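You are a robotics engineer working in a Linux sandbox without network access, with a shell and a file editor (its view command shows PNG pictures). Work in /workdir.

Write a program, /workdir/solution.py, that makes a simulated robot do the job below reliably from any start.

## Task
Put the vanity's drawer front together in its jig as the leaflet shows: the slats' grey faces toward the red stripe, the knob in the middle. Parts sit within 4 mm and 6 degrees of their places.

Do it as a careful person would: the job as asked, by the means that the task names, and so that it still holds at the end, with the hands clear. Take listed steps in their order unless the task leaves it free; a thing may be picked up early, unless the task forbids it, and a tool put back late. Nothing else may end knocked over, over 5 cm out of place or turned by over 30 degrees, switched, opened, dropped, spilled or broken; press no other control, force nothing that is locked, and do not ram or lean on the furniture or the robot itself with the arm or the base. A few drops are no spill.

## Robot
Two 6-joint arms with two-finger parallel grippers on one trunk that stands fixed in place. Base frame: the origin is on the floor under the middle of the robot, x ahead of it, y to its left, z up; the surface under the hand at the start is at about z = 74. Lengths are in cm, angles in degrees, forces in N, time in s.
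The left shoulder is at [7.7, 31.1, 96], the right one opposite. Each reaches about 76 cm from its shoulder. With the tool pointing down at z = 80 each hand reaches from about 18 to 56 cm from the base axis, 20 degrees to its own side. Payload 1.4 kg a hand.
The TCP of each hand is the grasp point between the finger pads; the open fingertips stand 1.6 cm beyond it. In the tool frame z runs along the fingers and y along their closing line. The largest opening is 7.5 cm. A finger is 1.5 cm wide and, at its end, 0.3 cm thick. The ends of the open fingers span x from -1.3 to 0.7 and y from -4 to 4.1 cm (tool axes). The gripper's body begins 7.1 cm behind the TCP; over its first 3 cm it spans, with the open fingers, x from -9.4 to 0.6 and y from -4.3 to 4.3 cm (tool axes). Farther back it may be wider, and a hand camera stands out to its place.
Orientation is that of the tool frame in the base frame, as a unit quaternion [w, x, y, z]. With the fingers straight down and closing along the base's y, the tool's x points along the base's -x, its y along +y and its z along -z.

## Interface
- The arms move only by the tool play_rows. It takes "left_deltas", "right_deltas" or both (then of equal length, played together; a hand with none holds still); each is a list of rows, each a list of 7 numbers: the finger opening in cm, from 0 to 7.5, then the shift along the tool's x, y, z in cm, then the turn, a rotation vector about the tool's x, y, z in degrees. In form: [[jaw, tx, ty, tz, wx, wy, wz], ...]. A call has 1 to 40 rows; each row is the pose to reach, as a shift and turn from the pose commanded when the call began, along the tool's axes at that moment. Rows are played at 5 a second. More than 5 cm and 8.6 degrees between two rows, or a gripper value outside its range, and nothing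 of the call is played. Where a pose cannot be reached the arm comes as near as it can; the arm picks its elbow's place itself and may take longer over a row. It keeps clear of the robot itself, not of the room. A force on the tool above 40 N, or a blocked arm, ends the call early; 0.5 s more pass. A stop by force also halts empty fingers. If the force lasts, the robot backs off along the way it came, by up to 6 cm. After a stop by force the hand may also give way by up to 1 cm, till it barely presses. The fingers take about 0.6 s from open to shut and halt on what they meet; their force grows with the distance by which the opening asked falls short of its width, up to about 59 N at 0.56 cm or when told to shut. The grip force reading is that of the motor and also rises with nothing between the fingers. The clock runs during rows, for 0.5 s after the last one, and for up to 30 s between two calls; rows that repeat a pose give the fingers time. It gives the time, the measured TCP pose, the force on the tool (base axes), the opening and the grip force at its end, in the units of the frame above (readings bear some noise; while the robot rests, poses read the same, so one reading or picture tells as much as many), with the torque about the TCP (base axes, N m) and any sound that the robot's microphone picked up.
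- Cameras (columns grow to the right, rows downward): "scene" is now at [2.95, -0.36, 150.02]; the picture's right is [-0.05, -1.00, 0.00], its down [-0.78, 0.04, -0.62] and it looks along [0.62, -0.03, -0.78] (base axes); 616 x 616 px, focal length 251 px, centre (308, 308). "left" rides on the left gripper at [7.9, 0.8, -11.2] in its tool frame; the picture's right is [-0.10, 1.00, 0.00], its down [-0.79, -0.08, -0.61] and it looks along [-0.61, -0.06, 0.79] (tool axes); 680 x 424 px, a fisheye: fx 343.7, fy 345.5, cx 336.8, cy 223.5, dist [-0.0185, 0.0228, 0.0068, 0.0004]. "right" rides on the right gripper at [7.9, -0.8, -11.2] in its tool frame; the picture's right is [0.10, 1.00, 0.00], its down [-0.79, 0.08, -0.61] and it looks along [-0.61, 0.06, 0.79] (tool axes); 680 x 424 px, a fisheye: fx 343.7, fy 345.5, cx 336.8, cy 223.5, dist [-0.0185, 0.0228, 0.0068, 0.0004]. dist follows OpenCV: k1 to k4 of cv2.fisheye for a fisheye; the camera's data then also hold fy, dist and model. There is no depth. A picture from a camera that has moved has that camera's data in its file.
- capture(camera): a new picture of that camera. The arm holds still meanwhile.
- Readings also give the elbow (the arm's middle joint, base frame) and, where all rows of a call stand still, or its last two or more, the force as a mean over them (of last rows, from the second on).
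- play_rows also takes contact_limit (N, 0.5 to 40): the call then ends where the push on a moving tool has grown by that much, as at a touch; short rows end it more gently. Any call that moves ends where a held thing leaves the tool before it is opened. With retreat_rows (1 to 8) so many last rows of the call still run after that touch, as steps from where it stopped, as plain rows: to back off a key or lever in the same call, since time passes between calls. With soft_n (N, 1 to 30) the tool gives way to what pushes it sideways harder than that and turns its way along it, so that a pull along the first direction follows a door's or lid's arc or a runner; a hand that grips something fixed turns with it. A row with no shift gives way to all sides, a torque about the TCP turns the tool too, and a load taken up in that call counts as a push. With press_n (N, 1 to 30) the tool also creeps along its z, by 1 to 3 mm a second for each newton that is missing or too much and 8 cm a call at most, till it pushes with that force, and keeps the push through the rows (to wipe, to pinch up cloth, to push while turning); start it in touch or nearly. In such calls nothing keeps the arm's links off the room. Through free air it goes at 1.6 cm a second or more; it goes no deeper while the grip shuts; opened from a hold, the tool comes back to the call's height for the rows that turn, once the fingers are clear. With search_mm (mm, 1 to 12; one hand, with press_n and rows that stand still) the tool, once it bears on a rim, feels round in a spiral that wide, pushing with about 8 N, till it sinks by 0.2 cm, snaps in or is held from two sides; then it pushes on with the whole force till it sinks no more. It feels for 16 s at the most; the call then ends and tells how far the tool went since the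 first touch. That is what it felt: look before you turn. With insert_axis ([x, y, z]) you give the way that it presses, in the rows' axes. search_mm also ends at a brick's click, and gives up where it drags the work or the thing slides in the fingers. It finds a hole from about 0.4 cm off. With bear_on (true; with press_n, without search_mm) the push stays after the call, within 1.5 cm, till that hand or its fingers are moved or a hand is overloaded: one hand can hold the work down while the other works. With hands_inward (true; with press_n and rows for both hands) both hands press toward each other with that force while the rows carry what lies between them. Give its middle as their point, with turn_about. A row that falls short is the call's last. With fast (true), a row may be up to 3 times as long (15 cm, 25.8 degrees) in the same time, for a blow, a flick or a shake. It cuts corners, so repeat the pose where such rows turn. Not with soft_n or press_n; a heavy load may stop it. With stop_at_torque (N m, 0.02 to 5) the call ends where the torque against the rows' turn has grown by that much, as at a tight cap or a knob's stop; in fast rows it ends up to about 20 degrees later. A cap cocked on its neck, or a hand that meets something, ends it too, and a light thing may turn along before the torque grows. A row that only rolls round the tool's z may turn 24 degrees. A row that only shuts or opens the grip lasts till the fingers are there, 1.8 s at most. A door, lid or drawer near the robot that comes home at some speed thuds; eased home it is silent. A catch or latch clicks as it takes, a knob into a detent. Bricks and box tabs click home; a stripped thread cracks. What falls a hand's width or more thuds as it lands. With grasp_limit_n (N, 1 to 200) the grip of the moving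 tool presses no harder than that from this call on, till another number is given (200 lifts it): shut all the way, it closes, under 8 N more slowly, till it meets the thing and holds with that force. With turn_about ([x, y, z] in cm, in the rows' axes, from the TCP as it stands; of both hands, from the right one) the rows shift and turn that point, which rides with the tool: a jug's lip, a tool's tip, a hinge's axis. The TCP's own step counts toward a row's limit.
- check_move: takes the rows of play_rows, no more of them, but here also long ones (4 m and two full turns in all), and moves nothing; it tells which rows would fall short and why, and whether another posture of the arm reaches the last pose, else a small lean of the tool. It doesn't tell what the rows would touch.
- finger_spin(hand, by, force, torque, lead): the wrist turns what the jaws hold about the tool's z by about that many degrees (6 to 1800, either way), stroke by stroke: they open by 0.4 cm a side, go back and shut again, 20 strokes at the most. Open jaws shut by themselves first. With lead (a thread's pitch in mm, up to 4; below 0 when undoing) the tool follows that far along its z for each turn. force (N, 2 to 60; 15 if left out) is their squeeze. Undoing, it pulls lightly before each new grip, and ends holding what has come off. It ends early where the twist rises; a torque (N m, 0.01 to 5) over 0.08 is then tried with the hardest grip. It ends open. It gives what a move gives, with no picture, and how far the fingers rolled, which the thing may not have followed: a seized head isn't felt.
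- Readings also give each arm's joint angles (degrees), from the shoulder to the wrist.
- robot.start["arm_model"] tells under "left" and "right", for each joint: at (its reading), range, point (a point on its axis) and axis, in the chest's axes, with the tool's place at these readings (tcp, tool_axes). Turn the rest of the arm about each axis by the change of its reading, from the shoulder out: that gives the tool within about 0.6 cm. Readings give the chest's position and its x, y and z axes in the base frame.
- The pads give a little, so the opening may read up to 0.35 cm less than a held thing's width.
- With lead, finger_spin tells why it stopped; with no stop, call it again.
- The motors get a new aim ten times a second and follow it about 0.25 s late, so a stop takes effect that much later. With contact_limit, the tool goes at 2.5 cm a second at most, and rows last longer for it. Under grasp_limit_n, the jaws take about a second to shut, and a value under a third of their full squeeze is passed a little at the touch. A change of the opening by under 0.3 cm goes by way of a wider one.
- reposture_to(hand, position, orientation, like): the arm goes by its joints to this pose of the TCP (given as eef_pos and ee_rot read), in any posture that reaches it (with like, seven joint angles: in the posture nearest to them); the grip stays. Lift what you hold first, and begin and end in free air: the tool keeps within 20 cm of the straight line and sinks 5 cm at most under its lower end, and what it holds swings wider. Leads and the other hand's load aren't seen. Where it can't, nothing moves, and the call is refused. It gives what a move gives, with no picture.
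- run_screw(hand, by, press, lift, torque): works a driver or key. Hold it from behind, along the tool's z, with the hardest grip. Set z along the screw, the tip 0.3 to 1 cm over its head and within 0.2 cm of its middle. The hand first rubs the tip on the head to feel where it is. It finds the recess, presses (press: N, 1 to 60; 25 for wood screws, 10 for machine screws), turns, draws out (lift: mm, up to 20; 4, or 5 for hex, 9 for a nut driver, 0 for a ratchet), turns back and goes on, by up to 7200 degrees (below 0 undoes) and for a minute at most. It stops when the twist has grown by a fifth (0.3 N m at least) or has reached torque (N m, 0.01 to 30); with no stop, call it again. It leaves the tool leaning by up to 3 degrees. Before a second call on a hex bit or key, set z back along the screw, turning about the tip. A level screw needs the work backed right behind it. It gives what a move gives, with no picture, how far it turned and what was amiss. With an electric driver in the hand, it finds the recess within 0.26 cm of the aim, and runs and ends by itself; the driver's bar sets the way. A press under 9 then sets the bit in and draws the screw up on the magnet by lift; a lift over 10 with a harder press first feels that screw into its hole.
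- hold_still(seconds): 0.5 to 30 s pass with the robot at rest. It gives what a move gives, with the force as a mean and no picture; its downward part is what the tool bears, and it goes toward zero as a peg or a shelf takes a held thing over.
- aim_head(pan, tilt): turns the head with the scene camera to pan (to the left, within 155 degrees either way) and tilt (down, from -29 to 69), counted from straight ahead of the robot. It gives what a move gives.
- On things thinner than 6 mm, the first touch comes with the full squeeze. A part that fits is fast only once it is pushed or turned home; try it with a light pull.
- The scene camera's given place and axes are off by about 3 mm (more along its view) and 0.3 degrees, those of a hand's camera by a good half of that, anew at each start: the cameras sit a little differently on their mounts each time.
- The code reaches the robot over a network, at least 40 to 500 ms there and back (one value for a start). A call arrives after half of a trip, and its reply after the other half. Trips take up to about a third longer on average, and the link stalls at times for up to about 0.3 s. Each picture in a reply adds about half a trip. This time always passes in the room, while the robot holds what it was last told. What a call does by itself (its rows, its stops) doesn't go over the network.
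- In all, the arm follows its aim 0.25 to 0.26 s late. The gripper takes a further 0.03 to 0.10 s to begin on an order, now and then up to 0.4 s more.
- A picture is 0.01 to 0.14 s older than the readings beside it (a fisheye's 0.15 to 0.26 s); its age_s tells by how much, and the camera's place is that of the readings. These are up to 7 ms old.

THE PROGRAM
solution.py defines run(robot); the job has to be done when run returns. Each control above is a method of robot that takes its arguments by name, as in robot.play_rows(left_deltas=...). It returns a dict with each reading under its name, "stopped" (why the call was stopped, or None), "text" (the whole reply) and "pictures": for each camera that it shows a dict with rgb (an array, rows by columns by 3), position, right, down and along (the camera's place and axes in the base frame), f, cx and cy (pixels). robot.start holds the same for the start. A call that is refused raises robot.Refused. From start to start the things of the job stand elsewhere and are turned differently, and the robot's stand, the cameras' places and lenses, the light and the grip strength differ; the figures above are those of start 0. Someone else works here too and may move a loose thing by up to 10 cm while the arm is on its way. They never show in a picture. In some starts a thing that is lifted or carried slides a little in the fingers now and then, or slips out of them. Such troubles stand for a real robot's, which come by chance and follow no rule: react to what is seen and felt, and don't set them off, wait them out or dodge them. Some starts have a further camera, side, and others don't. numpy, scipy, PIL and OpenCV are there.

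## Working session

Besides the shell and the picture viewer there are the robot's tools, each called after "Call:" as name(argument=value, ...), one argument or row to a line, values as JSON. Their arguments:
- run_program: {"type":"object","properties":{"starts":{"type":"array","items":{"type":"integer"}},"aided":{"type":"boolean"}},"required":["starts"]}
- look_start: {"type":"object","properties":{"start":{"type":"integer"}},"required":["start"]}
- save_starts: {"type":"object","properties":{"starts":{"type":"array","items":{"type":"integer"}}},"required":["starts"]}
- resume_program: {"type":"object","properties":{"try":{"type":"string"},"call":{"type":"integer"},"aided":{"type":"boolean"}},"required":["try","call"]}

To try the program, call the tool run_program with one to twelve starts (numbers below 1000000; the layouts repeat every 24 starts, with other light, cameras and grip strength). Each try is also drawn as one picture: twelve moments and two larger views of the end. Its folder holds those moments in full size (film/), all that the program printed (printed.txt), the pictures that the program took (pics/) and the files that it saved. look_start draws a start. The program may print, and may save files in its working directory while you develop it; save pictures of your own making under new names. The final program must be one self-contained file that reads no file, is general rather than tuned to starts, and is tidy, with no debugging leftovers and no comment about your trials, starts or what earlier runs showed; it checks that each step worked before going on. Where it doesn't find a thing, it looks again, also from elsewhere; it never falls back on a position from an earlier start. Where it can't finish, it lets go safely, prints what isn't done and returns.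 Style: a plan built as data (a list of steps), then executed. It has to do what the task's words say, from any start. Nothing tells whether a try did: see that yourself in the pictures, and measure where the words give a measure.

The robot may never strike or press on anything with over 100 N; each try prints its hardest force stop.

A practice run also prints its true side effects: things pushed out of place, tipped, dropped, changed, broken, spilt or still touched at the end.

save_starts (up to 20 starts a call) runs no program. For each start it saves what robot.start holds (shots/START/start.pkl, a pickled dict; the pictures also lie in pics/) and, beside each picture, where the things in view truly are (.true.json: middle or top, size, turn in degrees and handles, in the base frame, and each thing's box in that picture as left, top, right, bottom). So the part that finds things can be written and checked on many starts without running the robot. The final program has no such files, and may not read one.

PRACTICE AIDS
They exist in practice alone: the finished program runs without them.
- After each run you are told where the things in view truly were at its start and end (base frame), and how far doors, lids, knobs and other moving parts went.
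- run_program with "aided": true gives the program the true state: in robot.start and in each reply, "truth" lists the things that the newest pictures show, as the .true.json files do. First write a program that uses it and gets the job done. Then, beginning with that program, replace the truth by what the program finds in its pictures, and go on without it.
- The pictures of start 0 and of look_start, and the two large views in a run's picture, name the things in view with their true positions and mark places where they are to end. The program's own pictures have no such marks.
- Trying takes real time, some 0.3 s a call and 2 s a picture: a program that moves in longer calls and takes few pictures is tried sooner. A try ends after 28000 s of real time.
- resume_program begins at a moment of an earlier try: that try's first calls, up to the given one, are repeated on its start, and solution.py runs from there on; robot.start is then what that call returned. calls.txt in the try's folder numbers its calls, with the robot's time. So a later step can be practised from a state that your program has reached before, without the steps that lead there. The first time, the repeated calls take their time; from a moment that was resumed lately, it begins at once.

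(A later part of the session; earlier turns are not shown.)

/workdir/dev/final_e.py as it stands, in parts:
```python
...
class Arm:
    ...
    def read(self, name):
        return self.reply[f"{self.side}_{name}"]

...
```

```bash
cd /workdir; sed -n 1290,1720p solution.py
```

```text
        self.setbacks = 0  # troubles since the held part was gripped

    def holder(self):
        return next((arm for arm in self.arms.values() if arm.held), None)

    def holds_for(self, arm, step):
        return proper_holds(arm, step.part, self.jig.world @ above(step))

    # ------------------------------------------------------------ picking

    def ranked_holds(self, arm, part, step, least_room):
        """The proper holds within reach; those that leave more room come first."""
        rooms = [(min(self.room(part, hold), 0.8), hold) for hold in self.holds_for(arm, step)
                 if arm.reaches(part.world @ hold.hand, shifted(part.world @ hold.hand, 4 * UP))]
        return [hold for room, hold in sorted(rooms, key=lambda pair: -pair[0]) if room > least_room]

    def pick_from_strip(self, step):
        """Takes the nearest part of the step's kind from its hand's strip, else from the other or the table."""
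        own = self.arms[step.hand]
        for arm in (own, self.other(own)):
            parts = [part for part in self.inspect_strip(arm) if part.name == step.part]
            for part in sorted(parts, key=lambda part: np.linalg.norm((self.in_jig(part) - place_of(step))[:2, 3])):
                for hold in self.ranked_holds(arm, part, step, -1):
                    arm.opening = hold.width + hold.spare
                    arm.go(part.world @ shifted(hold.hand, (-3.5, 0, 8.5 - hold.hand[2, 3])), settle=True)
                    free = {part.parent: ON_TABLE * 0.3, part: IN_SLOT * (1, 0.3, 1, 1, 1, 1)}
                    return self.lift(arm, part, hold, free)
        if not self.pick_fallen(step, self.strips[step.hand].world[:3, 3]):
            raise Trouble(f"no {step.part} was found, in the strips or on the table")

    def pick_rail(self, step):
        spot, vantage = self.rail.world[:3, 3], tool_pose((-5, 0, 13), 0, 15)
        if self.rail in self.loose and self.inspect(self.arms[self.side_of(spot)], self.rail, vantage):
            self.pick_up(step, self.rail, ON_TABLE * 0.2)
        elif not self.pick_fallen(step, spot if self.fell_at is None else self.fell_at):
            raise Trouble("the top rail was not found")

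    def pick_fallen(self, step, near):
        """Seeks the step's part on the table and takes it, unless it has fallen into its place; tells if found."""
        self.loose = [part for part in self.loose if part.parent or part.name != step.part]
        part = Thing(SHAPES[step.part], name=step.part)
        if not self.find_fallen(part, near):
            return False
        self.fell_at = part.world[:3, 3]
        if any(np.abs(twist(inv(place_of(step)) @ self.in_jig(part) @ turn) / (0.3, 1, 0.4, 9, 6, 6)).max() < 1
               for turn in GRIPS[step.part].turns):
            self.placed[step], self.fell_at = Thing(part.shape, place_of(step), self.jig, part.name), None
        else:
            self.loose.append(part)
            self.pick_up(step, part, ANYHOW * 0.4)
        return True

    def ways_to_take(self, step, part):
        """Arms and holds for a part on the table: proper ones, rough ones that leave room for those, the rest."""
        arms = sorted(self.arms.values(), key=lambda arm: -arm.sign * part.world[1, 3])
        yield from ((arm, hold) for arm in arms for hold in self.ranked_holds(arm, part, step, -0.1))
        holds = [hold for hold in rough_holds(part.shape)
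                 if (part.world @ hold.hand)[2, 2] < -0.6 and self.room(part, hold) > -0.1]
        slacks = [(arm.slack(part.world @ [hold.hand, drawn_back(hold.hand, 5)]).min(), (arm, hold))
                  for hold in holds for arm in arms]
        rough = [way for slack, way in sorted(slacks, key=lambda pair: pair[0] < 1.6) if slack > 1]
        yield from ((arm, hold) for arm, hold in rough[:40]
                    if leaves_room(hold, self.holds_for(self.other(arm), step)[::3]))
        yield from rough

    def pick_up(self, step, part, spread):
        for arm, hold in self.ways_to_take(step, part):
            hand = part.world @ hold.hand
            near = arm.within_reach(drawn_back(hand, 7), hand[:3, 2])
            if arm.reaches(near, *self.over_all(arm, near, hand)):
                self.rest(self.other(arm))
                arm.opening = hold.width + hold.spare
                self.rise(arm, near, settle=True)
                return self.lift(arm, part, hold, {part: spread})
        self.drag_clear(part)
        raise Trouble(f"no hand could get at the {part.name}")

    def drag_clear(self, part):
        """Drags a lying part into the open, with the tips of the closed fingers on its middle."""
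        def openness(way):
            rooms = [min(thing.clearance(skin + share * way) for thing in self.things() if thing is not part)
                     for share in (0.2, 0.5, 1)]
            return np.minimum(rooms, 3).sum() - 0.2 * abs(middle[0] + way[0] - self.jig.world[0, 3] + 12)

        middle, skin = part.world[:3, 3], apply(part.world, part.shape.skin(300)[0])
        way = max((rot((0, 0, heading)) @ (5, 0, 0) for heading in range(0, 360, 20)), key=openness)
        top = middle + UP * (9 - part.shape.cast(9 * part.world[2, :3], -part.world[2:3, :3])[0][0])
        arms = sorted(self.arms.values(), key=lambda arm: -arm.sign * middle[1])
        for pitch, heading, arm in itertools.product((10, 25, 40), sorted(range(-120, 121, 20), key=abs), arms):
            hand = drawn_back(tool_pose(top, heading, pitch), 1.6)
            path = [shifted(hand, by) for by in (3 * UP, -UP, way - UP, way + 3 * UP)]
            if arm.reaches(*path) and self.room(part, Hold(inv(part.world) @ hand, 0, 0, None)) > 0.2:
                self.rest(self.other(arm))
                arm.opening = 0
                self.rise(arm, path[0], settle=True)
                return arm.ease(*path[1:], speed=0.5)

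    def take(self, arm, part, hold, free, away):
        """From near a part: looks, comes in from this direction, looks again and closes the fingers on it."""
        def at(distance):
            return shifted(part.world @ hold.hand, distance * away)

        def support(wide):
            return self.look([arm], part, free, [self.view(arm.side, [arm.side])], wide)[part]

        undisturbed = self.fell_at is None and not self.holder()
        if support(part.parent not in self.strips.values()) < SEEN and undisturbed:
            raise Trouble(f"the {part.name} is no longer where it was seen")
        arm.go(at(3.8), at(0.7 if hold.turn is None else 0), speed=1.5, settle=True)
        support(False)
        if hold.turn is None:
            arm.ease(at(-0.3))
        elif np.linalg.norm((at(0) - arm.tool.world)[:3, 3]) > 0.25:
            arm.go(at(0), speed=1.0, settle=True)
        arm.grip(0)
        if abs(arm.read("width") - hold.width + 0.1) > 0.4:
            raise Trouble(f"the fingers closed to {arm.read('width')} cm, not on the {part.name}")
        part.attach(arm.tool)
        part.local[1, 3] -= (part.local @ hold.hand)[1, 3]
        part.attach(arm.camera)
        if hold.turn is not None:
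            part.local, hold = part.local @ hold.turn, hold._replace(hand=inv(hold.turn) @ hold.hand)
        arm.held, arm.hold, self.setbacks = part, hold, 0

    def lift(self, arm, part, hold, free):
        self.take(arm, part, hold, free, -(part.world @ hold.hand)[:3, 2] if hold.turn is None else UP)
        self.loose.remove(part)
        self.origin, self.fell_at = part.world, None
        arm.ease(shifted(arm.tool.world, 3 * UP), speed=0.6)

    def has_swung(self, arm, watcher):
        """Tells if a hand's camera shows that a held part has swung about the fingertips, or is the other way up."""
        part, before, tips = arm.held, arm.held.local, inv(arm.camera.local) @ pose((0, 0, 1.2))
        starts = [tips @ pose(turn=(0, swing, 0)) @ inv(tips) @ before for swing in range(-75, 76, 15)]
        guesses = [(start, ANYHOW, WIDE, 10 * (start is before)) for start in [before, before @ END_OVER_END, *starts]]
        support = best_fit([self.view(watcher.side, [watcher.side])], self.things(), part, guesses)
        if support > SEEN and np.linalg.norm(rotvec(inv(before) @ part.local)) > 10:
            return True
        part.local = before
        return False

    def hand_over(self, step):
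        """Passes a roughly held part to the other hand: for a proper hold, or for one that leaves room for that."""
        giver = self.holder()
        taker, part = self.other(giver), giver.held
        self.rest(taker)
        wanted = self.holds_for(giver, step)[::3]
        halfway = (hold for hold in rough_holds(part.shape)[:200] if leaves_room(hold, wanted))
        hold, place = meeting(giver, taker, itertools.chain(self.holds_for(taker, step), halfway))
        self.rise(giver, giver.hand_for(place), settle=True)
        if self.has_swung(giver, giver):
            return
        taker.opening = hold.width + hold.spare
        hand = part.world @ hold.hand
        taker.go(taker.within_reach(drawn_back(hand, 16), hand[:3, 2]), drawn_back(hand, 7), settle=True)
        try:
            if self.has_swung(giver, taker):
                return
            self.take(taker, part, hold, {part: ANYHOW}, -hand[:3, 2])
            giver.held = self.origin = None
        finally:
            empty = taker if giver.held else giver
            empty.grip(empty.read("width") + SPARE)
            empty.go(empty.within_reach(drawn_back(empty.aimed(), PARTING), empty.aimed()[:3, 2]), speed=1.5)
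            self.rest(empty)

    # ------------------------------------------------------------ placing

    def hand_for(self, arm, place):
        """The hand's pose that brings the held part to this place in the jig's axes."""
        return arm.hand_for(self.jig.world @ place)

    def refit_held(self, arm, views, scale=1.0):
        """Measures the held part: it sits nearly as before, unless the views clearly say that it has slid."""
        part, before, grip = arm.held, arm.held.local, GRIPS[arm.held.name]
        guesses = [(before, np.multiply(grip.play, scale), NARROW, 4)]
        guesses += [(before @ pose(share * grip.slide[2] * UP), grip.slide, WIDE, 0)
                    for share in (0, -0.6, 0.6, -1.3, 1.3)]
        if best_fit(views, self.things(), part, guesses, before) < 0.45:
            part.local = before
            raise Trouble(f"the held {part.name} could not be measured")

    def watch_held(self, arm, scale=1.0):
        """Measures the held part against the jig with the cameras of both hands."""
        views = [self.view(side) for side in SIDES]
        if self.look(self.arms.values(), self.jig, views=views)[self.jig] < SEEN:
            raise Trouble("the jig could not be made out")
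        self.refit_held(arm, views, scale)

    def approach(self, arm, step, vantage=(-11, 16, 25, -55, 40)):
        """Carries the part to just before its place, and brings the other hand's camera to watch."""
        watcher, (x, y, z, heading, pitch) = self.other(arm), vantage
        self.rest(watcher)
        goal = self.hand_for(arm, shifted(above(step), (-2.5, 0, 1.5)))
        if (arm.aimed()[:3, :3].T @ goal[:3, :3]).trace() < 0:
            self.rise(arm, arm.within_reach(tool_pose((*arm.aimed()[:2, 3], CARRY_Z + HEIGHT), 0, 20)))
        self.rise(arm, goal, settle=True)
        post = self.jig.world @ tool_pose((x, step.y + y * watcher.sign, z), heading * watcher.sign, pitch)
        watcher.opening = FULLY_OPEN
        self.rise(watcher, watcher.within_reach(post), settle=True)
        self.watch_held(arm)
        if step.part != "knob slat":
            arm.centre_camera()

    def line_up(self, arm, place, hemmed_in):
        """Moves and measures till the held part is seen to be at this place."""
        for _ in range(4):
            if hemmed_in:
                arm.ease(self.hand_for(arm, place), speed=0.5)
            else:
                arm.go(self.hand_for(arm, place), speed=1.5, settle=True)
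            self.watch_held(arm, 0.6)
            error = twist(inv(place) @ self.in_jig(arm.held))
            if np.abs(error / (0.25, 0.2, 0.4, 1.2, 1.2, 1.2)).max() < (1.5 if hemmed_in else 1):
                return
        raise Trouble(f"the {arm.held.name} could not be lined up")

    def enter(self, arm, place, depth, across, hemmed_in=False):
        """Brings the held part over its place and feels it in past the rim, which it meets this far above the place."""
        def at(height, aside=0):
            return self.hand_for(arm, shifted(place, (depth + height) * UP + np.multiply(aside, across)))

        sway = 0.12 * self.jig.world[:3, :3] @ across
        for asides in ((0,), (0, -0.25, 0.25), (0, -0.45, 0.45)):
            self.line_up(arm, shifted(place, (depth + 0.7) * UP), hemmed_in)
            for aside in asides:
                arm.ease(at(0.4, aside), at(-1.1, aside), speed=0.2, sway=sway)
                for push in (1.4, 2.0, None):
                    sunk = place[2, 3] + depth - self.in_jig(arm.held)[2, 3]
                    if sunk > 0.65:
                        return
                    if push and (push < 2 or sunk > 0.2):
                        arm.ease(at(-push, aside), sway=1.6 * sway, wag=2.5, linger=12)
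                arm.ease(at(0.7, aside), speed=0.5)
        raise Trouble(f"the {arm.held.name} did not go in")

    def seat(self, arm, home, push=0.5):
        """Presses the held part home; returns how far above that it is felt to stand."""
        arm.ease(self.hand_for(arm, shifted(home, -push * UP)), linger=2)
        if self.in_jig(arm.held)[2, 3] - home[2, 3] > 0.4:
            arm.ease(self.hand_for(arm, shifted(home, -(push + 0.5) * UP)), sway=(0.15, 0.1, 0), wag=2, linger=12)
        return self.in_jig(arm.held)[2, 3] - home[2, 3]

    def release(self, arm, step, gap):
        part, arm.held = arm.held, None
        part.parent, part.local = self.jig, place_of(step)
        self.placed[step] = part
        arm.grip(arm.hold.width + gap)

    def put_stile(self, arm, step):
        self.approach(arm, step)
        self.enter(arm, home_of(step), DEPTH, (1, 0.4, 0))
        self.seat(arm, home_of(step))
        self.release(arm, step, 1.5)
        arm.ease(drawn_back(arm.tool.world, 3.5), speed=0.8)

    def put_slat(self, arm, step):
        """The slat leans, to give a finger room while its foot is slid up to its neighbour; let go, it stands up."""
        home, outward = home_of(step), np.sign(step.y)
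        beside = shifted(home, (0, -0.5 * outward, 0))
        self.approach(arm, step)
        self.enter(arm, beside, DEPTH, (1, 0, 0))
        lift = (0.2 + max(self.seat(arm, beside), -0.2)) * UP
        arm.ease(*[self.hand_for(arm, shifted(home, lift + (0, y * outward, 0))) for y in (-0.3, 0.45)])
        arm.ease(self.hand_for(arm, shifted(home, (0, 0.15 * outward, -0.3))), linger=2)
        self.release(arm, step, 0.5)
        arm.ease(shifted(arm.tool.world, 3.2 * (self.jig.world @ home)[:3, 2]), speed=0.6)

    def put_knob_slat(self, arm, step):
        """The slat is held by its knob and slides down between its neighbours."""
        home = home_of(step)
        self.approach(arm, step)
        self.enter(arm, home, HEIGHT, (0, 1, 0))
        self.enter(arm, home, DEPTH, (1, 0, 0), hemmed_in=True)
        self.seat(arm, home)
        self.release(arm, step, 1.5)
        arm.ease(drawn_back(arm.tool.world, 3.5), speed=0.8)

    def put_rail(self, arm, step):
        self.approach(arm, step, (-12, 6, 20, -10, 36))
        self.enter(arm, home_of(step), DEPTH, (1.3, 0.4, 0))
        self.seat(arm, home_of(step), 0.8)
        self.release(arm, step, 2.0)
        arm.ease(shifted(arm.tool.world, 4 * UP), speed=0.8)

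    # ------------------------------------------------------------ checking and mending

    def measure(self, arm, step):
        """Looks at the jig from the front: all its parts must be there. Returns the offset of this step's part."""
        part, hemmed_in = self.placed[step], step.part == "knob slat"
        spread = IN_GROOVE * (1, 0.1, 1, 0.1, 1, 1) if hemmed_in else IN_GROOVE
        arm.opening = FULLY_OPEN
        self.rest(self.other(arm))
        for x, z, pitch in ((-9, 22, 28), (-12, 19, 38), (-6, 24, 16)):
            self.rise(arm, arm.within_reach(self.jig.world @ tool_pose((x, step.y / 2, z), 0, pitch)), settle=True)
            part.local, view = place_of(step), self.view(arm.side)
            support = self.look([arm], self.jig, {part: spread}, [view])
            missing = [each for each in self.placed.values() if covered(view, self.things(), each) < 0.8]
            if not missing and support[self.jig] > SEEN and (hemmed_in or support[part] > SEEN):
                return twist(inv(place_of(step)) @ part.local)
        if missing == [part]:
            self.fell_at = self.placed.pop(step).world[:3, 3]
        raise Trouble(f"the {(missing or [part])[-1].name} is not seen in its place")

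    def nudge(self, arm, step):
        """Pushes a slat up to its outer neighbour with the tips of the closed fingers."""
        outward, edge = np.sign(step.y), self.placed[step].local[1, 3]
        hand = pose(turn=(12 * outward, 0, 0)) @ tool_pose((0, 0, 0), 0, 54)
        start, end = (self.jig.world @ shifted(hand, (-0.8, y, SEAT - 0.7))
                      for y in (edge - 2.4 * outward, step.y - 1.65 * outward))
        arm.opening = 0
        self.rise(arm, shifted(start, (-3.5, 0, 2)), settle=True)
        arm.go(start, speed=1.2, settle=True)
        arm.ease(end, linger=3)
        arm.ease(start, shifted(start, (-3.5, 0, 2)), speed=0.6)

    def check(self, step):
        """Makes sure that all that is in the jig sits where it belongs."""
        arm = self.arms[step.hand]
        offset = self.measure(arm, step)
        for _ in range(2):
            if step.part == "slat" and -offset[1] * np.sign(step.y) > 0.13:
                self.nudge(arm, step)
                offset = self.measure(arm, step)
        if np.linalg.norm(offset[:3]) > 0.38 or np.linalg.norm(offset[3:]) > 5:
            raise Trouble(f"the {step.part} sits {np.linalg.norm(offset[:3]):.1f} cm off its place")
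        self.placed[step].local = place_of(step)

    def back_off(self, arm):
        """After a trouble: the hand notes if it has lost its part, lets go of what it should not hold, and rises."""
        if arm.held:
            arm.grip(0)
            if arm.read("width") < 0.6 * arm.hold.width:
                self.fell_at, arm.held = arm.held.world[:3, 3], None
        elif arm.opening < 1:
            arm.grip(arm.read("width") + 1.5)
        for lifted in self.over_all(arm, arm.aimed()):
            arm.ease(lifted, speed=0.8)

    def put_back(self, arm):
        """Sets the held part down where it was taken from, or else in front of the jig."""
        if self.origin is None:
            hand = self.jig.world @ tool_pose((-13, 0, 0), -arm.sign * GRIPS[arm.held.name].heading, 24)
            hand = shifted(hand, (TABLE_Z - arm.lowest(hand)) * UP)
        else:
            hand = arm.hand_for(self.origin)
        self.rise(arm, arm.within_reach(shifted(hand, 3 * UP)), settle=True)
        arm.ease(arm.within_reach(shifted(hand, -0.5 * UP)), sway=0.25 * arm.held.world[:3, 0], linger=6)
        self.fell_at, arm.held = arm.held.world[:3, 3], None
        arm.grip(arm.hold.width + 1.5)
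        self.back_off(arm)

    def recover(self, step):
        """Gets ready for another try. A part that has swung needs a new hold; one that keeps failing is set down."""
        for arm in self.arms.values():
            self.back_off(arm)
        arm, self.setbacks = self.holder(), self.setbacks + 1
        if arm and self.setbacks > 2:
            self.put_back(arm)
        elif arm and self.has_swung(arm, arm):
            arm.hold = arm.hold._replace(turn=None)
        elif not arm and step not in self.placed and self.fell_at is None:
            self.rest(*self.arms.values())
            self.locate(self.view("scene"))

    # ------------------------------------------------------------ the steps

    def attempt(self, step):
        """Carries a step on from wherever it stands."""
        for arm in self.arms.values():
            if not arm.calibrated:
                self.calibrate(arm)
                self.inspect_strip(arm)
        if step not in self.placed and not self.holder():
            if self.fell_at is None or not self.pick_fallen(step, self.fell_at):
                step.pick(self, step)
        for _ in range(5):
            if self.holder() and self.holder().hold.turn is None:
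                self.hand_over(step)
        if self.holder():
            if self.holder().hold.turn is None:
                raise Trouble(f"no proper hold on the {step.part} was reached")
            step.put(self, self.holder(), step)
        self.check(step)

    def do(self, step):
        """Carries a step out, with a recovery and another try after each trouble."""
        for number in range(TRIES):
            try:
                if number:
                    self.recover(step)
                return self.attempt(step)
            except Trouble as trouble:
                print(f"Try {number + 1} with the {step.part}: {trouble}")
        raise Trouble(f"the {step.part} is not in its place after {TRIES} tries")

    def clear_hands(self):
        for arm in sorted(self.arms.values(), key=lambda arm: arm.held is not None):
            try:
                self.back_off(arm)
                if arm.held:
                    self.put_back(arm)
                self.rest(arm)
            except Trouble as trouble:
                print(f"The {arm.side} hand did not get clear: {trouble}")


# The leaflet's order; y is the part's place along the jig.
Step = namedtuple("Step", "part hand y pick put")
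PLAN = [
    Step("stile", "left", 10.01, Job.pick_from_strip, Job.put_stile),
    Step("stile", "right", -10.01, Job.pick_from_strip, Job.put_stile),
    Step("slat", "right", -6.5, Job.pick_from_strip, Job.put_slat),
    Step("slat", "left", 6.5, Job.pick_from_strip, Job.put_slat),
    Step("slat", "left", 3.27, Job.pick_from_strip, Job.put_slat),
    Step("slat", "right", -3.27, Job.pick_from_strip, Job.put_slat),
    Step("knob slat", "left", 0.0, Job.pick_from_strip, Job.put_knob_slat),
    Step("top rail", "right", 0.0, Job.pick_rail, Job.put_rail),
]


def run(robot):
    job, left = Job(robot), list(PLAN)
    try:
        job.survey()
        while left:
            job.do(left[0])
            left.pop(0)
    except Trouble as trouble:
        print(f"Stopped: {trouble}. Not done:", ", ".join(step.part for step in left))
    job.clear_hands()
```

```bash
cd /workdir; ls dev; cat dev/x_log.py; grep -n "^SEEN\|SEEN =\|TRIES =\|^TRIES" solution.py; grep -l "no longer where" runs/*/printed.txt | xargs grep -H "no longer where" | head -30
```

```text
G.json
build.py
calfit31.pkl
calfit44.pkl
calfit47.pkl
calib.py
cams.pkl
clean_prev.py
corr.py
dbg.py
ed.py
endcrops.py
ex_base.py
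final_a.py
final_b.py
final_c.py
final_d.py
final_e.py
kin.py
layouts.pkl
load.py
mont.py
old1
old2
old3
old4
p1_geom.py
p1b_shapes.py
p2_view.py
p3_find.py
p4_arm.py
p5_holds.py
p6_bench.py
p7_job.py
rec.sh
resid.py
scan.py
shapes_par.py
show.sh
states.py
t_body.py
t_cal.py
t_cal2.py
t_cal3.py
t_drag.py
t_ekf.py
t_fall.py
t_find.py
t_holds.py
t_ik.py
t_knob.py
t_lag.py
t_locate.py
t_meet.py
t_out.py
t_reach.py
t_reach2.py
t_reach3.py
t_reach4.py
t_reach5.py
t_route.py
t_route2.py
t_slack.py
t_slide.py
t_survey.py
t_tint.py
t_tint2.py
t_tint3.py
t_tint4.py
unused.py
x_body.py
x_cal.py
x_drop.py
x_fric.py
x_knob.py
x_log.py
x_mix.py


# ---- development hooks
import pickle, time, sys, traceback
np.set_printoptions(precision=2,suppress=True,linewidth=220)
_LOG=open('log.txt','w',buffering=1);_N=[0];_JOB=[None];_T0=time.time();_QUIET=[0]
def _log(*a): print(*a,file=_LOG)
def _overlay(view,things,fitted,scale=1.5,gain=1.3):
    im=cv2.resize(np.clip(view.rgb*gain,0,255).astype(np.uint8),None,fx=scale,fy=scale,interpolation=cv2.INTER_CUBIC)
    e=Edges(view,things,fitted or things,3)
    ok=((np.abs(e.shift)<1.6)&(e.strength>.1)).any(1)
    for m,n,o in zip(e.middle,e.normal,ok):
        t=np.array([-n[1],n[0]])*(2.0 if view.dist is not None else 1)
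        a=((m-t+.5)*scale-.5)*16;b=((m+t+.5)*scale-.5)*16
        cv2.line(im,tuple(int(x) for x in a),tuple(int(x) for x in b),(0,255,255) if o else (255,0,255),1,cv2.LINE_AA,4)
    if view.dist is not None: im=im[::-1,::-1]
    return np.ascontiguousarray(im[...,::-1])
def _report(tag,views,things,before,fitted,s):
    _N[0]+=1;job=_JOB[0]
    _log(f'  fit#{_N[0]} {tag}',' '.join(f'{t.name}:{v:.2f}' for t,v in s.items() if t in fitted and v))
    for t in before:
        extra=''
        if t.shape and job and job.jig and t is not job.jig and (t.parent is job.jig or t.parent in [a.camera for a in job.arms.values()]): extra=f' in jig {twist(job.in_jig(t))}'
        elif t.shape: extra=f' at {twist(t.world)}'
        _log('     ',t.name or 'tool',twist(inv(before[t])@t.local),extra)
    for k,v in enumerate(views):
        if v.dist is not None: cv2.imwrite(f'fit_{_N[0]:03d}{"abc"[k]}.jpg',_overlay(v,things,fitted),[1,85])
_fit=fit
def fit(views,things,free,fitted,radii,priors=None):
    before={t:t.local.copy() for t in free}
    s=_fit(views,things,free,fitted,radii,priors)
    if not _QUIET[0]: _report(f'r{radii[0]}',views,things,before,fitted,s)
    return s
_best=best_fit;_EV=[]
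def best_fit(views,things,thing,guesses,prior=None):
    before={thing:guesses[0][0].copy()};_QUIET[0]=1;_EV.clear()
    if DUMP: _dump('best',views,things,index=things.index(thing),guesses=[(g[0] if thing.parent is None else thing.parent.world@g[0],)+tuple(g[1:]) for g in guesses])
    try: s=_best(views,things,thing,guesses,prior)
    finally: _QUIET[0]=0
    _report(f'best {np.round(_EV).astype(int)}',views,things,before,[thing],{thing:s})
    return s
_play=Arm.play
def _play2(self,path,**o):
    r=None;job=_JOB[0]
    try: _play(self,path,**o)
    except Trouble as t: r=t
    want=self.chain.forward(path[-1])[0]
    held=f' held {twist(job.in_jig(self.held))}' if self.held else ''
    _log(f' {self.side} {sys._getframe(1).f_code.co_name}<{sys._getframe(2).f_code.co_name} n{len(path)} t{self.reply["t"]} at {self.tool.world[:3,3]} err {self.tool.world[:3,3]-want[:3,3]} F{self.read("wrist_force")} w{self.read("width")}{held}',r or '')
    if r or 'short' in self.reply['text'] or 'sound' in self.reply['text']: _log('   TEXT',[l for l in self.reply['text'].splitlines() if not l.startswith(('left_','right_','chest','head','t:'))])
    if r: raise r
Arm.play=_play2
_view=Bench.view
def _view2(self,camera,*a):
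    cap=self.robot.capture
    class R:
        def capture(s,**k):
            r=cap(**k)
            tr=r.get('truth')
            if tr:
                tr=tr if isinstance(tr,list) else tr.get('things',tr)
                _log('   truth',' | '.join(f"{t['name'].split()[0][:2]}{t['name'].split()[-1][:3]} {t['centre']} y{t['yaw']+90:.0f} t{t['tilt']}" for t in tr if 'centre' in t and t['name']!='leaflet' and (t['centre'][2]>80.5 or t['tilt']>4)))
            return r
    robot,self.robot=self.robot,R()
    try: return _view(self,camera,*a)
    finally: self.robot=robot
Bench.view=_view2
def _wrap(name):
    f=getattr(Job,name)
    def g(self,*a,**k):
        _JOB[0]=self
        _log(f'== {name}',[x[:3] if isinstance(x,Step) else x for x in a if isinstance(x,(str,Step,float))],f'{time.time()-_T0:.0f}s')
        try: return f(self,*a,**k)
        except Trouble as t: _log('!! TROUBLE in',name,t);raise
    setattr(Job,name,g)
for _n in ('has_swung','drag_clear','recover','withdraw','survey','calibrate','do','inspect','take','release','check','enter','seat','nudge','back_off','put_back','measure','find_fallen','pick_up','hand_over','approach'):
    if hasattr(Job,_n): _wrap(_n)
_KEYS={id(v):k for k,v in SHAPES.items()}
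def _key(shape): return _KEYS.get(id(shape)) or round(2*(shape.corners[-1][:,1].min()+.08),1)
_vinit=View.__init__
def _vinit2(self,picture,*a):
    _vinit(self,picture,*a); self.pic=picture
View.__init__=_vinit2
def _dump(name,views,things,**more):
    d=dict(things=[(_key(t.shape),t.world) for t in things],**more,
      views=[dict(pic={**v.pic,'rgb':cv2.imencode('.png',np.asarray(v.pic['rgb']))[1]},cam=v.camera.world,blinds=[(_key(t.shape),t.world) for t in v.blinds],earlier=cv2.imencode('.png',np.asarray(_JOB[0].overview.pic['rgb']))[1] if v.dist is None else None) for v in views])
    pickle.dump(d,open(f'state_{_N[0]+1:03d}_{name}.pkl','wb'))
_evid=evidence
def evidence(*a):
    r=_evid(*a);_EV.append(r);return r
_cov=covered
def covered(view,things,thing):
    r=_cov(view,things,thing)
    if r<0.93: _log('      covered',thing.name,round(float(r),2))
    return r
_sf=search_fallen
def search_fallen(views,things,shape,spot,radius,apart):
    _dump('head' if len(views)==1 else 'fallen',views,things,kind=_key(shape),spot=spot,radius=radius,apart=apart)
    r=_sf(views,things,shape,spot,radius,apart)
    for p in r[:3]: _log('      likely',twist(p))
    return r
_tk=Job.take
def _tk2(self,arm,part,hold,*a):
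    _log('   hold',arm.side,twist(hold.hand),hold.width,hold.spare,'proper' if hold.turn is not None else 'rough','tool z',(part.world@hold.hand)[:3,2]);return _tk(self,arm,part,hold,*a)
Job.take=_tk2
DUMP=False
1067:SEEN = 0.55  # the share of a thing's edges that a picture has to bear out
1262:TRIES = 10
runs/015_start52/printed.txt:Trying again: the slat is no longer where it was seen
runs/016_start101/printed.txt:Trying again: the top rail is no longer where it was seen
runs/016_start102/printed.txt:Trying again: the slat is no longer where it was seen
runs/016_start102/printed.txt:Trying again: the slat is no longer where it was seen
runs/016_start102/printed.txt:Trying again: the slat is no longer where it was seen
runs/016_start102/printed.txt:Stopped: the slat is no longer where it was seen. Not done: slat
runs/016_start106/printed.txt:Trying again: the knob slat is no longer where it was seen
runs/016_start106/printed.txt:Trying again: the knob slat is no longer where it was seen
runs/016_start106/printed.txt:Stopped: the knob slat is no longer where it was seen. Not done: knob slat
runs/016_start107/printed.txt:Trying again: the slat is no longer where it was seen
runs/016_start107/printed.txt:Trying again: the slat is no longer where it was seen
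runs/016_start107/printed.txt:Trying again: the slat is no longer where it was seen
runs/016_start107/printed.txt:Stopped: the slat is no longer where it was seen. Not done: slat
runs/019_start106/printed.txt:Trying again: the slat is no longer where it was seen
runs/019_start106/printed.txt:Trying again: the slat is no longer where it was seen
runs/019_start106/printed.txt:Trying again: the slat is no longer where it was seen
runs/019_start106/printed.txt:Trying again: the slat is no longer where it was seen
runs/019_start106/printed.txt:Trying again: the slat is no longer where it was seen
runs/019_start106/printed.txt:Trying again: the slat is no longer where it was seen
runs/019_start106/printed.txt:Stopped: the slat is no longer where it was seen. Not done: slat
runs/019_start108/printed.txt:Trying again: the knob slat is no longer where it was seen
runs/019_start108/printed.txt:Trying again: the knob slat is no longer where it was seen
runs/019_start108/printed.txt:Trying again: the knob slat is no longer where it was seen
runs/019_start108/printed.txt:Trying again: the knob slat is no longer where it was seen
runs/019_start108/printed.txt:Trying again: the knob slat is no longer where it was seen
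runs/019_start108/printed.txt:Trying again: the knob slat is no longer where it was seen
runs/019_start108/printed.txt:Stopped: the knob slat is no longer where it was seen. Not done: knob slat
runs/019_start109/printed.txt:Trying again: the knob slat is no longer where it was seen
runs/019_start109/printed.txt:Trying again: the knob slat is no longer where it was seen
runs/019_start109/printed.txt:Trying again: the knob slat is no longer where it was seenxargs: grep: terminated by signal 13
```

```bash
cd /workdir; sed -n 420,560p solution.py; sed -n 1075,1190p solution.py
```

```text
        """Pixels that each segment moves across itself for each component of each free twist."""
        nudge = 0.02 * np.eye(3)
        across = np.stack([((self.view.pixels(self.points + d) - self.middle) * self.normal).sum(1) for d in nudge], 1)
        across /= 0.02
        out = []
        for thing in free:
            carried = np.array([thing in other.lineage() for other in things], float)[self.owner]
            sign = carried - (thing in self.view.camera.lineage())
            local = across @ thing.world[:3, :3] * sign[:, None]
            out += [local, np.radians(np.cross(apply(inv(thing.world), self.points), local))]
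        return np.hstack(out)

    def support(self, index):
        """The share of a thing's edges that the picture bears out, and how much edge there is to judge by."""
        mine = self.owner == index
        found = ((np.abs(self.shift) < 1.6) & (self.strength > 0.1)).any(1)
        return (self.trust * found)[mine].sum() / max(self.trust[mine].sum(), 1e-6), self.trust[mine].sum()


def evidence(views, things, thing):
    """How strongly the views speak for this thing being just where it is: edges on its outline, none on its faces."""
    total = 0.0
    for view in views:
        edges = Edges(view, things, [thing], 3)
        total += edges.trust @ np.log(0.25 + (edges.strength * np.exp(-0.5 * (edges.shift / 0.9) ** 2)).sum(1) / 0.2)
        pixels, paint = face_pixels(view, things, thing, 3)
        steps = [sample(view.level[..., None], (pixels + d)[None]) - sample(view.level[..., None], (pixels - d)[None])
                 for d in 1.5 * np.eye(2)] if len(pixels) else np.zeros((2, 1, 0, 1))
        total -= 0.06 * np.sum((np.hypot(*steps)[0, :, 0] > 0.1) & (paint == GREY))
    return total


def face_pixels(view, things, thing, step):
    """A grid of pixels that should show the thing, away from its edges, and their materials."""
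    corners = np.clip(view.pixels(apply(thing.world, thing.shape.points)), 0, view.size - 1)
    columns, rows = (np.arange(low, high + 1, step) for low, high in zip(corners.min(0), corners.max(0)))
    pixels = box(columns, rows, [0])[:, :2]
    _, paint, normal, owner = view.cast(pixels, things)
    face = np.where(owner == things.index(thing), normal @ (1, 3, 7) + 20 * paint, -99).reshape(len(columns), -1)
    inner = (cv2.morphologyEx(face, cv2.MORPH_GRADIENT, np.ones((3, 3))) < 1e-6) & (face > -99)
    keep = inner.ravel() & (paint < METAL) & view.inside(pixels, 0)
    return pixels[keep], paint[keep]


def covered(view, things, thing):
    """The share of the pixels that should show this thing that do have its colour."""
    pixels, paint = face_pixels(view, things, thing, 4)
    column, row = pixels.round().astype(int).T
    return np.sum(view.odds[row, column, np.where(paint == GREY, SHADED, paint)] > 0.3) / (len(pixels) + 1)


def bare(view, points):
    """The share of these points at which the view shows the bare table."""
    return sample(view.odds, view.pixels(points)[None])[..., TABLE].mean()


def fit(views, things, free, fitted, radii, priors=None):
    """Moves the free things till their edges lie on those of the views; returns how well each thing is borne out.

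    Each free thing comes with the spread of its twist: six numbers, or a root of the covariance."""
    priors = {thing: (priors or {}).get(thing, thing.local.copy()) for thing in free}
    spread = block_diag(*[s if np.ndim(s) == 2 else np.diag(np.maximum(s, 1e-4)) for s in free.values()])
    dice = np.random.default_rng(0)
    for radius in radii:
        edges = [Edges(view, things, fitted, radius) for view in views]
        slopes = np.vstack([e.slopes(things, free) for e in edges]) @ spread
        shift, strength, trust = map(np.concatenate, zip(*[(e.shift, e.strength, e.trust) for e in edges]))
        drift = np.linalg.solve(spread, np.concatenate([twist(inv(priors[thing]) @ thing.local) for thing in free]))

        def weigh(moves, blur):
            return strength * np.exp(-0.5 * ((shift - (moves @ slopes.T)[..., None]) / blur) ** 2)

        def merit(moves, blur):
            return (trust * np.log(0.05 + weigh(moves, blur).sum(-1))).sum(-1) - 0.5 * ((moves + drift) ** 2).sum(-1)

        def settle(move, blurs):
            for blur in blurs:
                share = weigh(move, blur)
                share /= 0.05 + share.sum(1, keepdims=True)
                weight = trust / blur ** 2
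                normal = slopes.T @ (slopes * (weight * share.sum(1))[:, None]) + np.eye(len(spread))
                move = np.linalg.solve(normal, slopes.T @ (weight * (share * shift).sum(1)) - drift)
            return move

        moves = [settle(np.zeros(len(spread)), np.geomspace(radius / 2, 0.8, 8))]
        if radius > 4:
            moves.append(settle(np.zeros(len(spread)), (1.5, 1.2, 1, 0.8, 0.8)))
            narrow = np.linalg.cholesky(np.linalg.inv(
                slopes.T @ slopes / max(len(slopes), 1) * len(spread) / (0.6 * radius) ** 2 + np.eye(len(spread))))
            trials = dice.standard_normal((300, len(spread))) @ narrow.T
            moves += [settle(move, (2.5, 2, 1.6, 1.2, 1, 0.8)) for move in trials[np.argsort(-merit(trials, 2.5))[:10]]]
        move = moves[int(np.argmax(merit(np.array(moves), 0.9)))]
        for thing, step in zip(free, (spread @ move).reshape(-1, 6)):
            thing.local = thing.local @ untwist(step)
    found = weigh(move, 0.9).sum(1)
    known = slopes.T @ (slopes * (0.15 * trust * found / (found + 0.05))[:, None]) + np.eye(len(spread))
    for thing, rows in zip(free, spread.reshape(len(free), 6, -1)):
        thing.covariance = rows @ np.linalg.solve(known, rows.T)
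    edges = [Edges(view, things, fitted, 3) for view in views]
    support = {}
    for index, thing in enumerate(things):
        share, amount = np.array([e.support(index) for e in edges]).T
        support[thing] = float(share @ amount / (amount.sum() + 1.0))
    return support


def best_fit(views, things, thing, guesses, prior=None):
    """Fits a thing from each guess and keeps what the views speak for most; returns how well that is borne out.

    A guess is a pose to begin at, its spread, the radii of the search and a head start in evidence."""
    results = []
    for start, spread, radii, head_start in guesses:
        thing.local = start
        support = fit(views, things, {thing: spread}, [thing], radii, {thing: start if prior is None else prior})[thing]
        results.append((evidence(views, things, thing) + head_start, thing.local, support))
    _, thing.local, support = max(results, key=lambda result: result[0])
    return support


# ---------------------------------------------------------------- finding things


def marks(*rows):
    """Points that show a material, or with a weight below 0 don't: each row is (material, weight, xs, ys, zs)."""
    groups = [(box(xs, ys, zs), paint, weight) for paint, weight, xs, ys, zs in rows]
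    return (np.vstack([g[0] for g in groups]), np.concatenate([[g[1]] * len(g[0]) for g in groups]),
            np.concatenate([[g[2] / len(g[0])] * len(g[0]) for g in groups]) / sum(abs(g[2]) for g in groups))


ALONG = np.linspace(-1, 1, 9)
MARKS = {
    "jig": marks((RED, 3, [-3.35], 10 * ALONG, [1.45]), (GREY, 1, [-1], 11 * ALONG, [4.8]),
                 (WOOD, 1, [-2], 10 * ALONG, [3.2]), (TABLE, 1, [-6], 11 * ALONG, [0])),
    "strip": marks((WOOD, 3, [-2.9], 11.7 * ALONG, [1.2]), (WOOD, 3, [-1.3], 11.7 * ALONG, [2.6]),
                   (TABLE, 2, [-5], 11 * ALONG, [0]), (TABLE, 1, [-2.5], [-14.2, 14.2], [0.6])),
    "top rail": marks((GREY, 3, [0.2], 11 * ALONG, [2.25]), (GREY, 3, [-1], 11 * ALONG, [0]),
                      (TABLE, 2, [-2.4], 11 * ALONG, [-2.25]), (TABLE, 2, [2.4], 11 * ALONG, [2.25]),
                      (TABLE, 1, [0], [-14, 14], [1])),
    "slat": marks((GREY, 3, [-0.4], [-1.2, 0, 1.2], [1.6, 3, 4.3]), (GREY, 1, [-0.4], [-1.25, 1.25], [-2, -0.5]),
                  (GREY, -2, [0], [-2.6, 2.6], [-2, 0, 2, 4])),
    "stile": marks((GREY, 3, [-1], [-1.5, 0, 1.5], [-1.8, 0.5, 2.4]), (WOOD, 2, [-0.4], [-1, 0, 1], [3.7, 4.4]),
        self.robot = robot
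        self.arms = {side: Arm(robot, side) for side in SIDES}
        self.strips = {side: Thing(SHAPES["strip"], name="strip") for side in SIDES}
        self.rail = Thing(SHAPES["top rail"], name="top rail")
        self.jig, self.overview, self.loose, self.placed = None, None, [self.rail], {}
        # Each camera has its own colour cast, and shows mostly table at the start.
        self.table_tints = {camera: View(robot.start["pictures"][camera]).table_tint for camera in ("scene", *SIDES)}

    def things(self):
        held = [arm.held for arm in self.arms.values() if arm.held]
        return [self.jig, *self.strips.values(), *self.loose, *self.placed.values(), *held]

    def other(self, arm):
        return next(each for each in self.arms.values() if each is not arm)

    def side_of(self, point):
        return "left" if point[1] > self.jig.world[1, 3] else "right"

    def in_jig(self, part):
        return inv(self.jig.world) @ part.world

    def room(self, part, hold):
        """How far the hand stays from the table and from all other things as it takes this hold."""
        points = swept_by(part.world @ hold.hand, hold)
        over_table = points[:, 2].min() - TABLE_Z
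        return over_table if over_table < -0.1 else min(
            over_table, *[thing.clearance(points) for thing in self.things() if thing is not part])

    def over_all(self, arm, *places):
        """Those of these poses that are low, raised till the hand and its part clear all that stands on the table."""
        lifts = [(place, CARRY_Z - arm.lowest(place)) for place in places]
        return [arm.within_reach(shifted(place, lift * UP)) for place, lift in lifts if lift > 0.5]

    def rise(self, arm, goal, settle=False):
        """Goes to the goal over all that stands on the table."""
        arm.go(*self.over_all(arm, arm.aimed(), goal), goal, settle=settle)

    def rest(self, *arms):
        """Takes these hands out of the way, each to its own side."""
        for arm in arms:
            goal = tool_pose((29, 42 * arm.sign, 99), 0, 20)
            if np.linalg.norm(twist(inv(goal) @ arm.tool.world) / (7, 7, 7, 30, 30, 30)) > 1:
                self.rise(arm, goal)

    def view(self, camera, blinds=SIDES):
        """A new picture of the head's camera or of a hand's; what shows next to these hands is not judged."""
        picture = self.robot.capture(camera=camera)["pictures"][camera]
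        return View(picture, self.arms[camera].camera if camera in self.arms else None,
                    [self.arms[side].hand() for side in blinds], self.table_tints[camera])

    def look(self, arms, anchor, free=None, views=None, wide=False):
        """Fits the hands' poses and the free things to their pictures; the fit counts if the anchor is borne out."""
        views = views or [self.view(arm.side) for arm in arms]
        free = {**{arm.tool: arm.doubt() for arm in arms}, **(free or {})}
        before = {thing: thing.local for thing in free}
        fitted = [thing for thing in self.things() if {self.jig, anchor, *free} & set(thing.lineage()[:2]) - {
            arm.camera for arm in arms}]
        wide = wide or max(np.linalg.norm(free[arm.tool][:3]) for arm in arms) > 0.5
        support = fit(views, self.things(), free, fitted, WIDE if wide else NARROW)
        if support[anchor] > SEEN:
            for arm in arms:
                arm.learn()
        else:
            for thing, local in before.items():
                thing.local = local
        return support

    def locate(self, view):
        """Notes where the head's camera shows the jig, the strips and the top rail; tells if it shows them all."""
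        def find(kind, count, avoid):
            found = [Thing(SHAPES[kind], place, name=kind)
                     for place, score in search_table(view, kind, count + 2, avoid) if score > 0.7]
            return [each for each in found if fit([view], [each], {each: ON_TABLE}, [each], (5, 3))[each] > 0.5][:count]

        self.jig = self.jig or next(iter(find("jig", 1, [])), None)
        if not self.jig:
            return False
        places = {self.strips[self.side_of(strip.world[:3, 3])]: strip.local
                  for strip in find("strip", 2, [self.jig.world])}
        places.update((self.rail, rail.local) for rail in find("top rail", 1, [self.jig.world]))
        for thing, place in places.items():
            thing.local = place
        return len(places) == 3

    def survey(self):
        """Finds the things on the table, turning the head if it has to."""
        self.rest(*self.arms.values())
        for head in (None, (20, 55), (-20, 55), (0, 55)):
            if head:
                self.robot.aim_head(pan=head[0], tilt=head[1])
            self.overview = self.view("scene")
            if self.locate(self.overview):
                return
        raise Trouble("the jig, the two strips and the top rail were not all found")

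    def calibrate(self, arm):
        """Looks at the jig from three sides tell how far the hand truly is from where its joints read."""
        self.rest(self.other(arm))
        good = 0
        for x, y, z, heading, pitch in ((-7.5, 5, 22, 0, 22), (-6, -5, 17, -10, 34), (-7, 14, 17, -35, 46),
                                        (-9, 0, 24, 0, 25), (-9, 8, 20, -15, 35)):
            vantage = self.jig.world @ tool_pose((x, y * arm.sign, z), heading * arm.sign, pitch)
            self.rise(arm, arm.within_reach(vantage), settle=True)
            view, before = self.view(arm.side), arm.tool.local
            if not good:
                eye, steps = arm.camera.world, np.arange(-9, 9.1, 1.0)
                turns = np.array([eye @ pose(turn=turn) @ inv(eye) for turn in box(steps, steps, steps[::2])])
                arm.tool.local = inv(turns[likeness(view, MARKS["jig"], turns @ self.jig.world).argmax()]) @ before
            good += self.look([arm], self.jig, views=[view], wide=True)[self.jig] > SEEN
            arm.believe(arm.errors)
            if good == 3:
                arm.calibrated = True
                return
        raise Trouble(f"the {arm.side} hand's camera did not find the jig")

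    def inspect(self, arm, thing, vantage):
```

```bash
cd /workdir; python3 - <<'E'
import glob,re,numpy as np
rows=[]
for f in sorted(glob.glob('runs/0[3-5]*/log.txt')):
    L=open(f).read().splitlines()
    for i,l in enumerate(L):
        if l.startswith('== take'):
            for m in L[i+1:i+8]:
                if m.startswith('  fit#'):
                    s=dict(re.findall(r'(top rail|knob slat|slat|stile):([\d.]+)',m))
                    if 'top rail' in s and 'best' not in m: rows.append((float(s['top rail']),f.split('/')[1],m.strip()[:90]))
                    break
rows.sort()
print(len(rows))
for r in rows[:15]: print(r)
print(np.percentile([r[0] for r in rows],[5,25,50,75]))
E
grep -H "top rail is no longer" runs/0[2-5]*/printed.txt
```

```text
8
(0.97, '036_start1017', 'fit#93 r24 jig:0.86 top rail:0.97 stile:0.75')
(0.97, '036_start1034', 'fit#91 r24 jig:0.62 top rail:0.97 stile:0.46 slat:0.13')
(0.97, '036_start1087', 'fit#97 r24 jig:0.81 top rail:0.97 stile:0.76')
(0.97, '036_start1117', 'fit#122 r24 jig:0.87 top rail:0.97 stile:0.75')
(0.97, '039_start173', 'fit#95 r24 jig:0.96 top rail:0.97 stile:0.81 slat:0.31 slat:0.23 knob slat:0.13')
(0.97, '041_start1094', 'fit#91 r24 jig:0.92 top rail:0.97 stile:0.81 slat:0.37')
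(0.97, '041_start173', 'fit#94 r24 jig:0.95 top rail:0.97 stile:0.81 slat:0.31 slat:0.23 knob slat:0.13')
(0.97, '041_start188', 'fit#92 r24 jig:0.47 top rail:0.97')
[0.97 0.97 0.97 0.97]
runs/022_start100/printed.txt:('top rail', 'right', 0.0) ['drop', 'drag'] jolt strip 7.5; jolt strip 7.4; jolt top rail 5.3; jolt top rail 7.2; Try 1 with the top rail: the top rail is no longer where it was seen
runs/022_start101/printed.txt:('top rail', 'right', 0.0) ['drop', 'drag'] jolt strip 9.7; jolt strip 8.0; jolt top rail 8.7; jolt top rail 4.5; Try 1 with the top rail: the top rail is no longer where it was seen
runs/022_start104/printed.txt:('top rail', 'right', 0.0) ['drop', 'drag'] jolt strip 8.6; jolt strip 5.9; jolt top rail 6.6; jolt top rail 5.3; Try 1 with the top rail: the top rail is no longer where it was seen
runs/050_start2083/printed.txt:Try 1 with the top rail: the top rail is no longer where it was seen
```

```bash
cd /workdir; cmp solution.py runs/051_start200/solution.py && cmp solution.py runs/050_start2083/solution.py && echo "same file as in the last 24 tries"; python3 dev/unused.py; grep -nE "open\(|pickle|truth|imwrite|aided" solution.py; cat runs/05[01]_*/printed.txt
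```

```text
same file as in the last 24 tries
{100: 192, 110: 85, 120: 0, 125: 0, 130: 0}
Try 1 with the top rail: the top rail is no longer where it was seen
```

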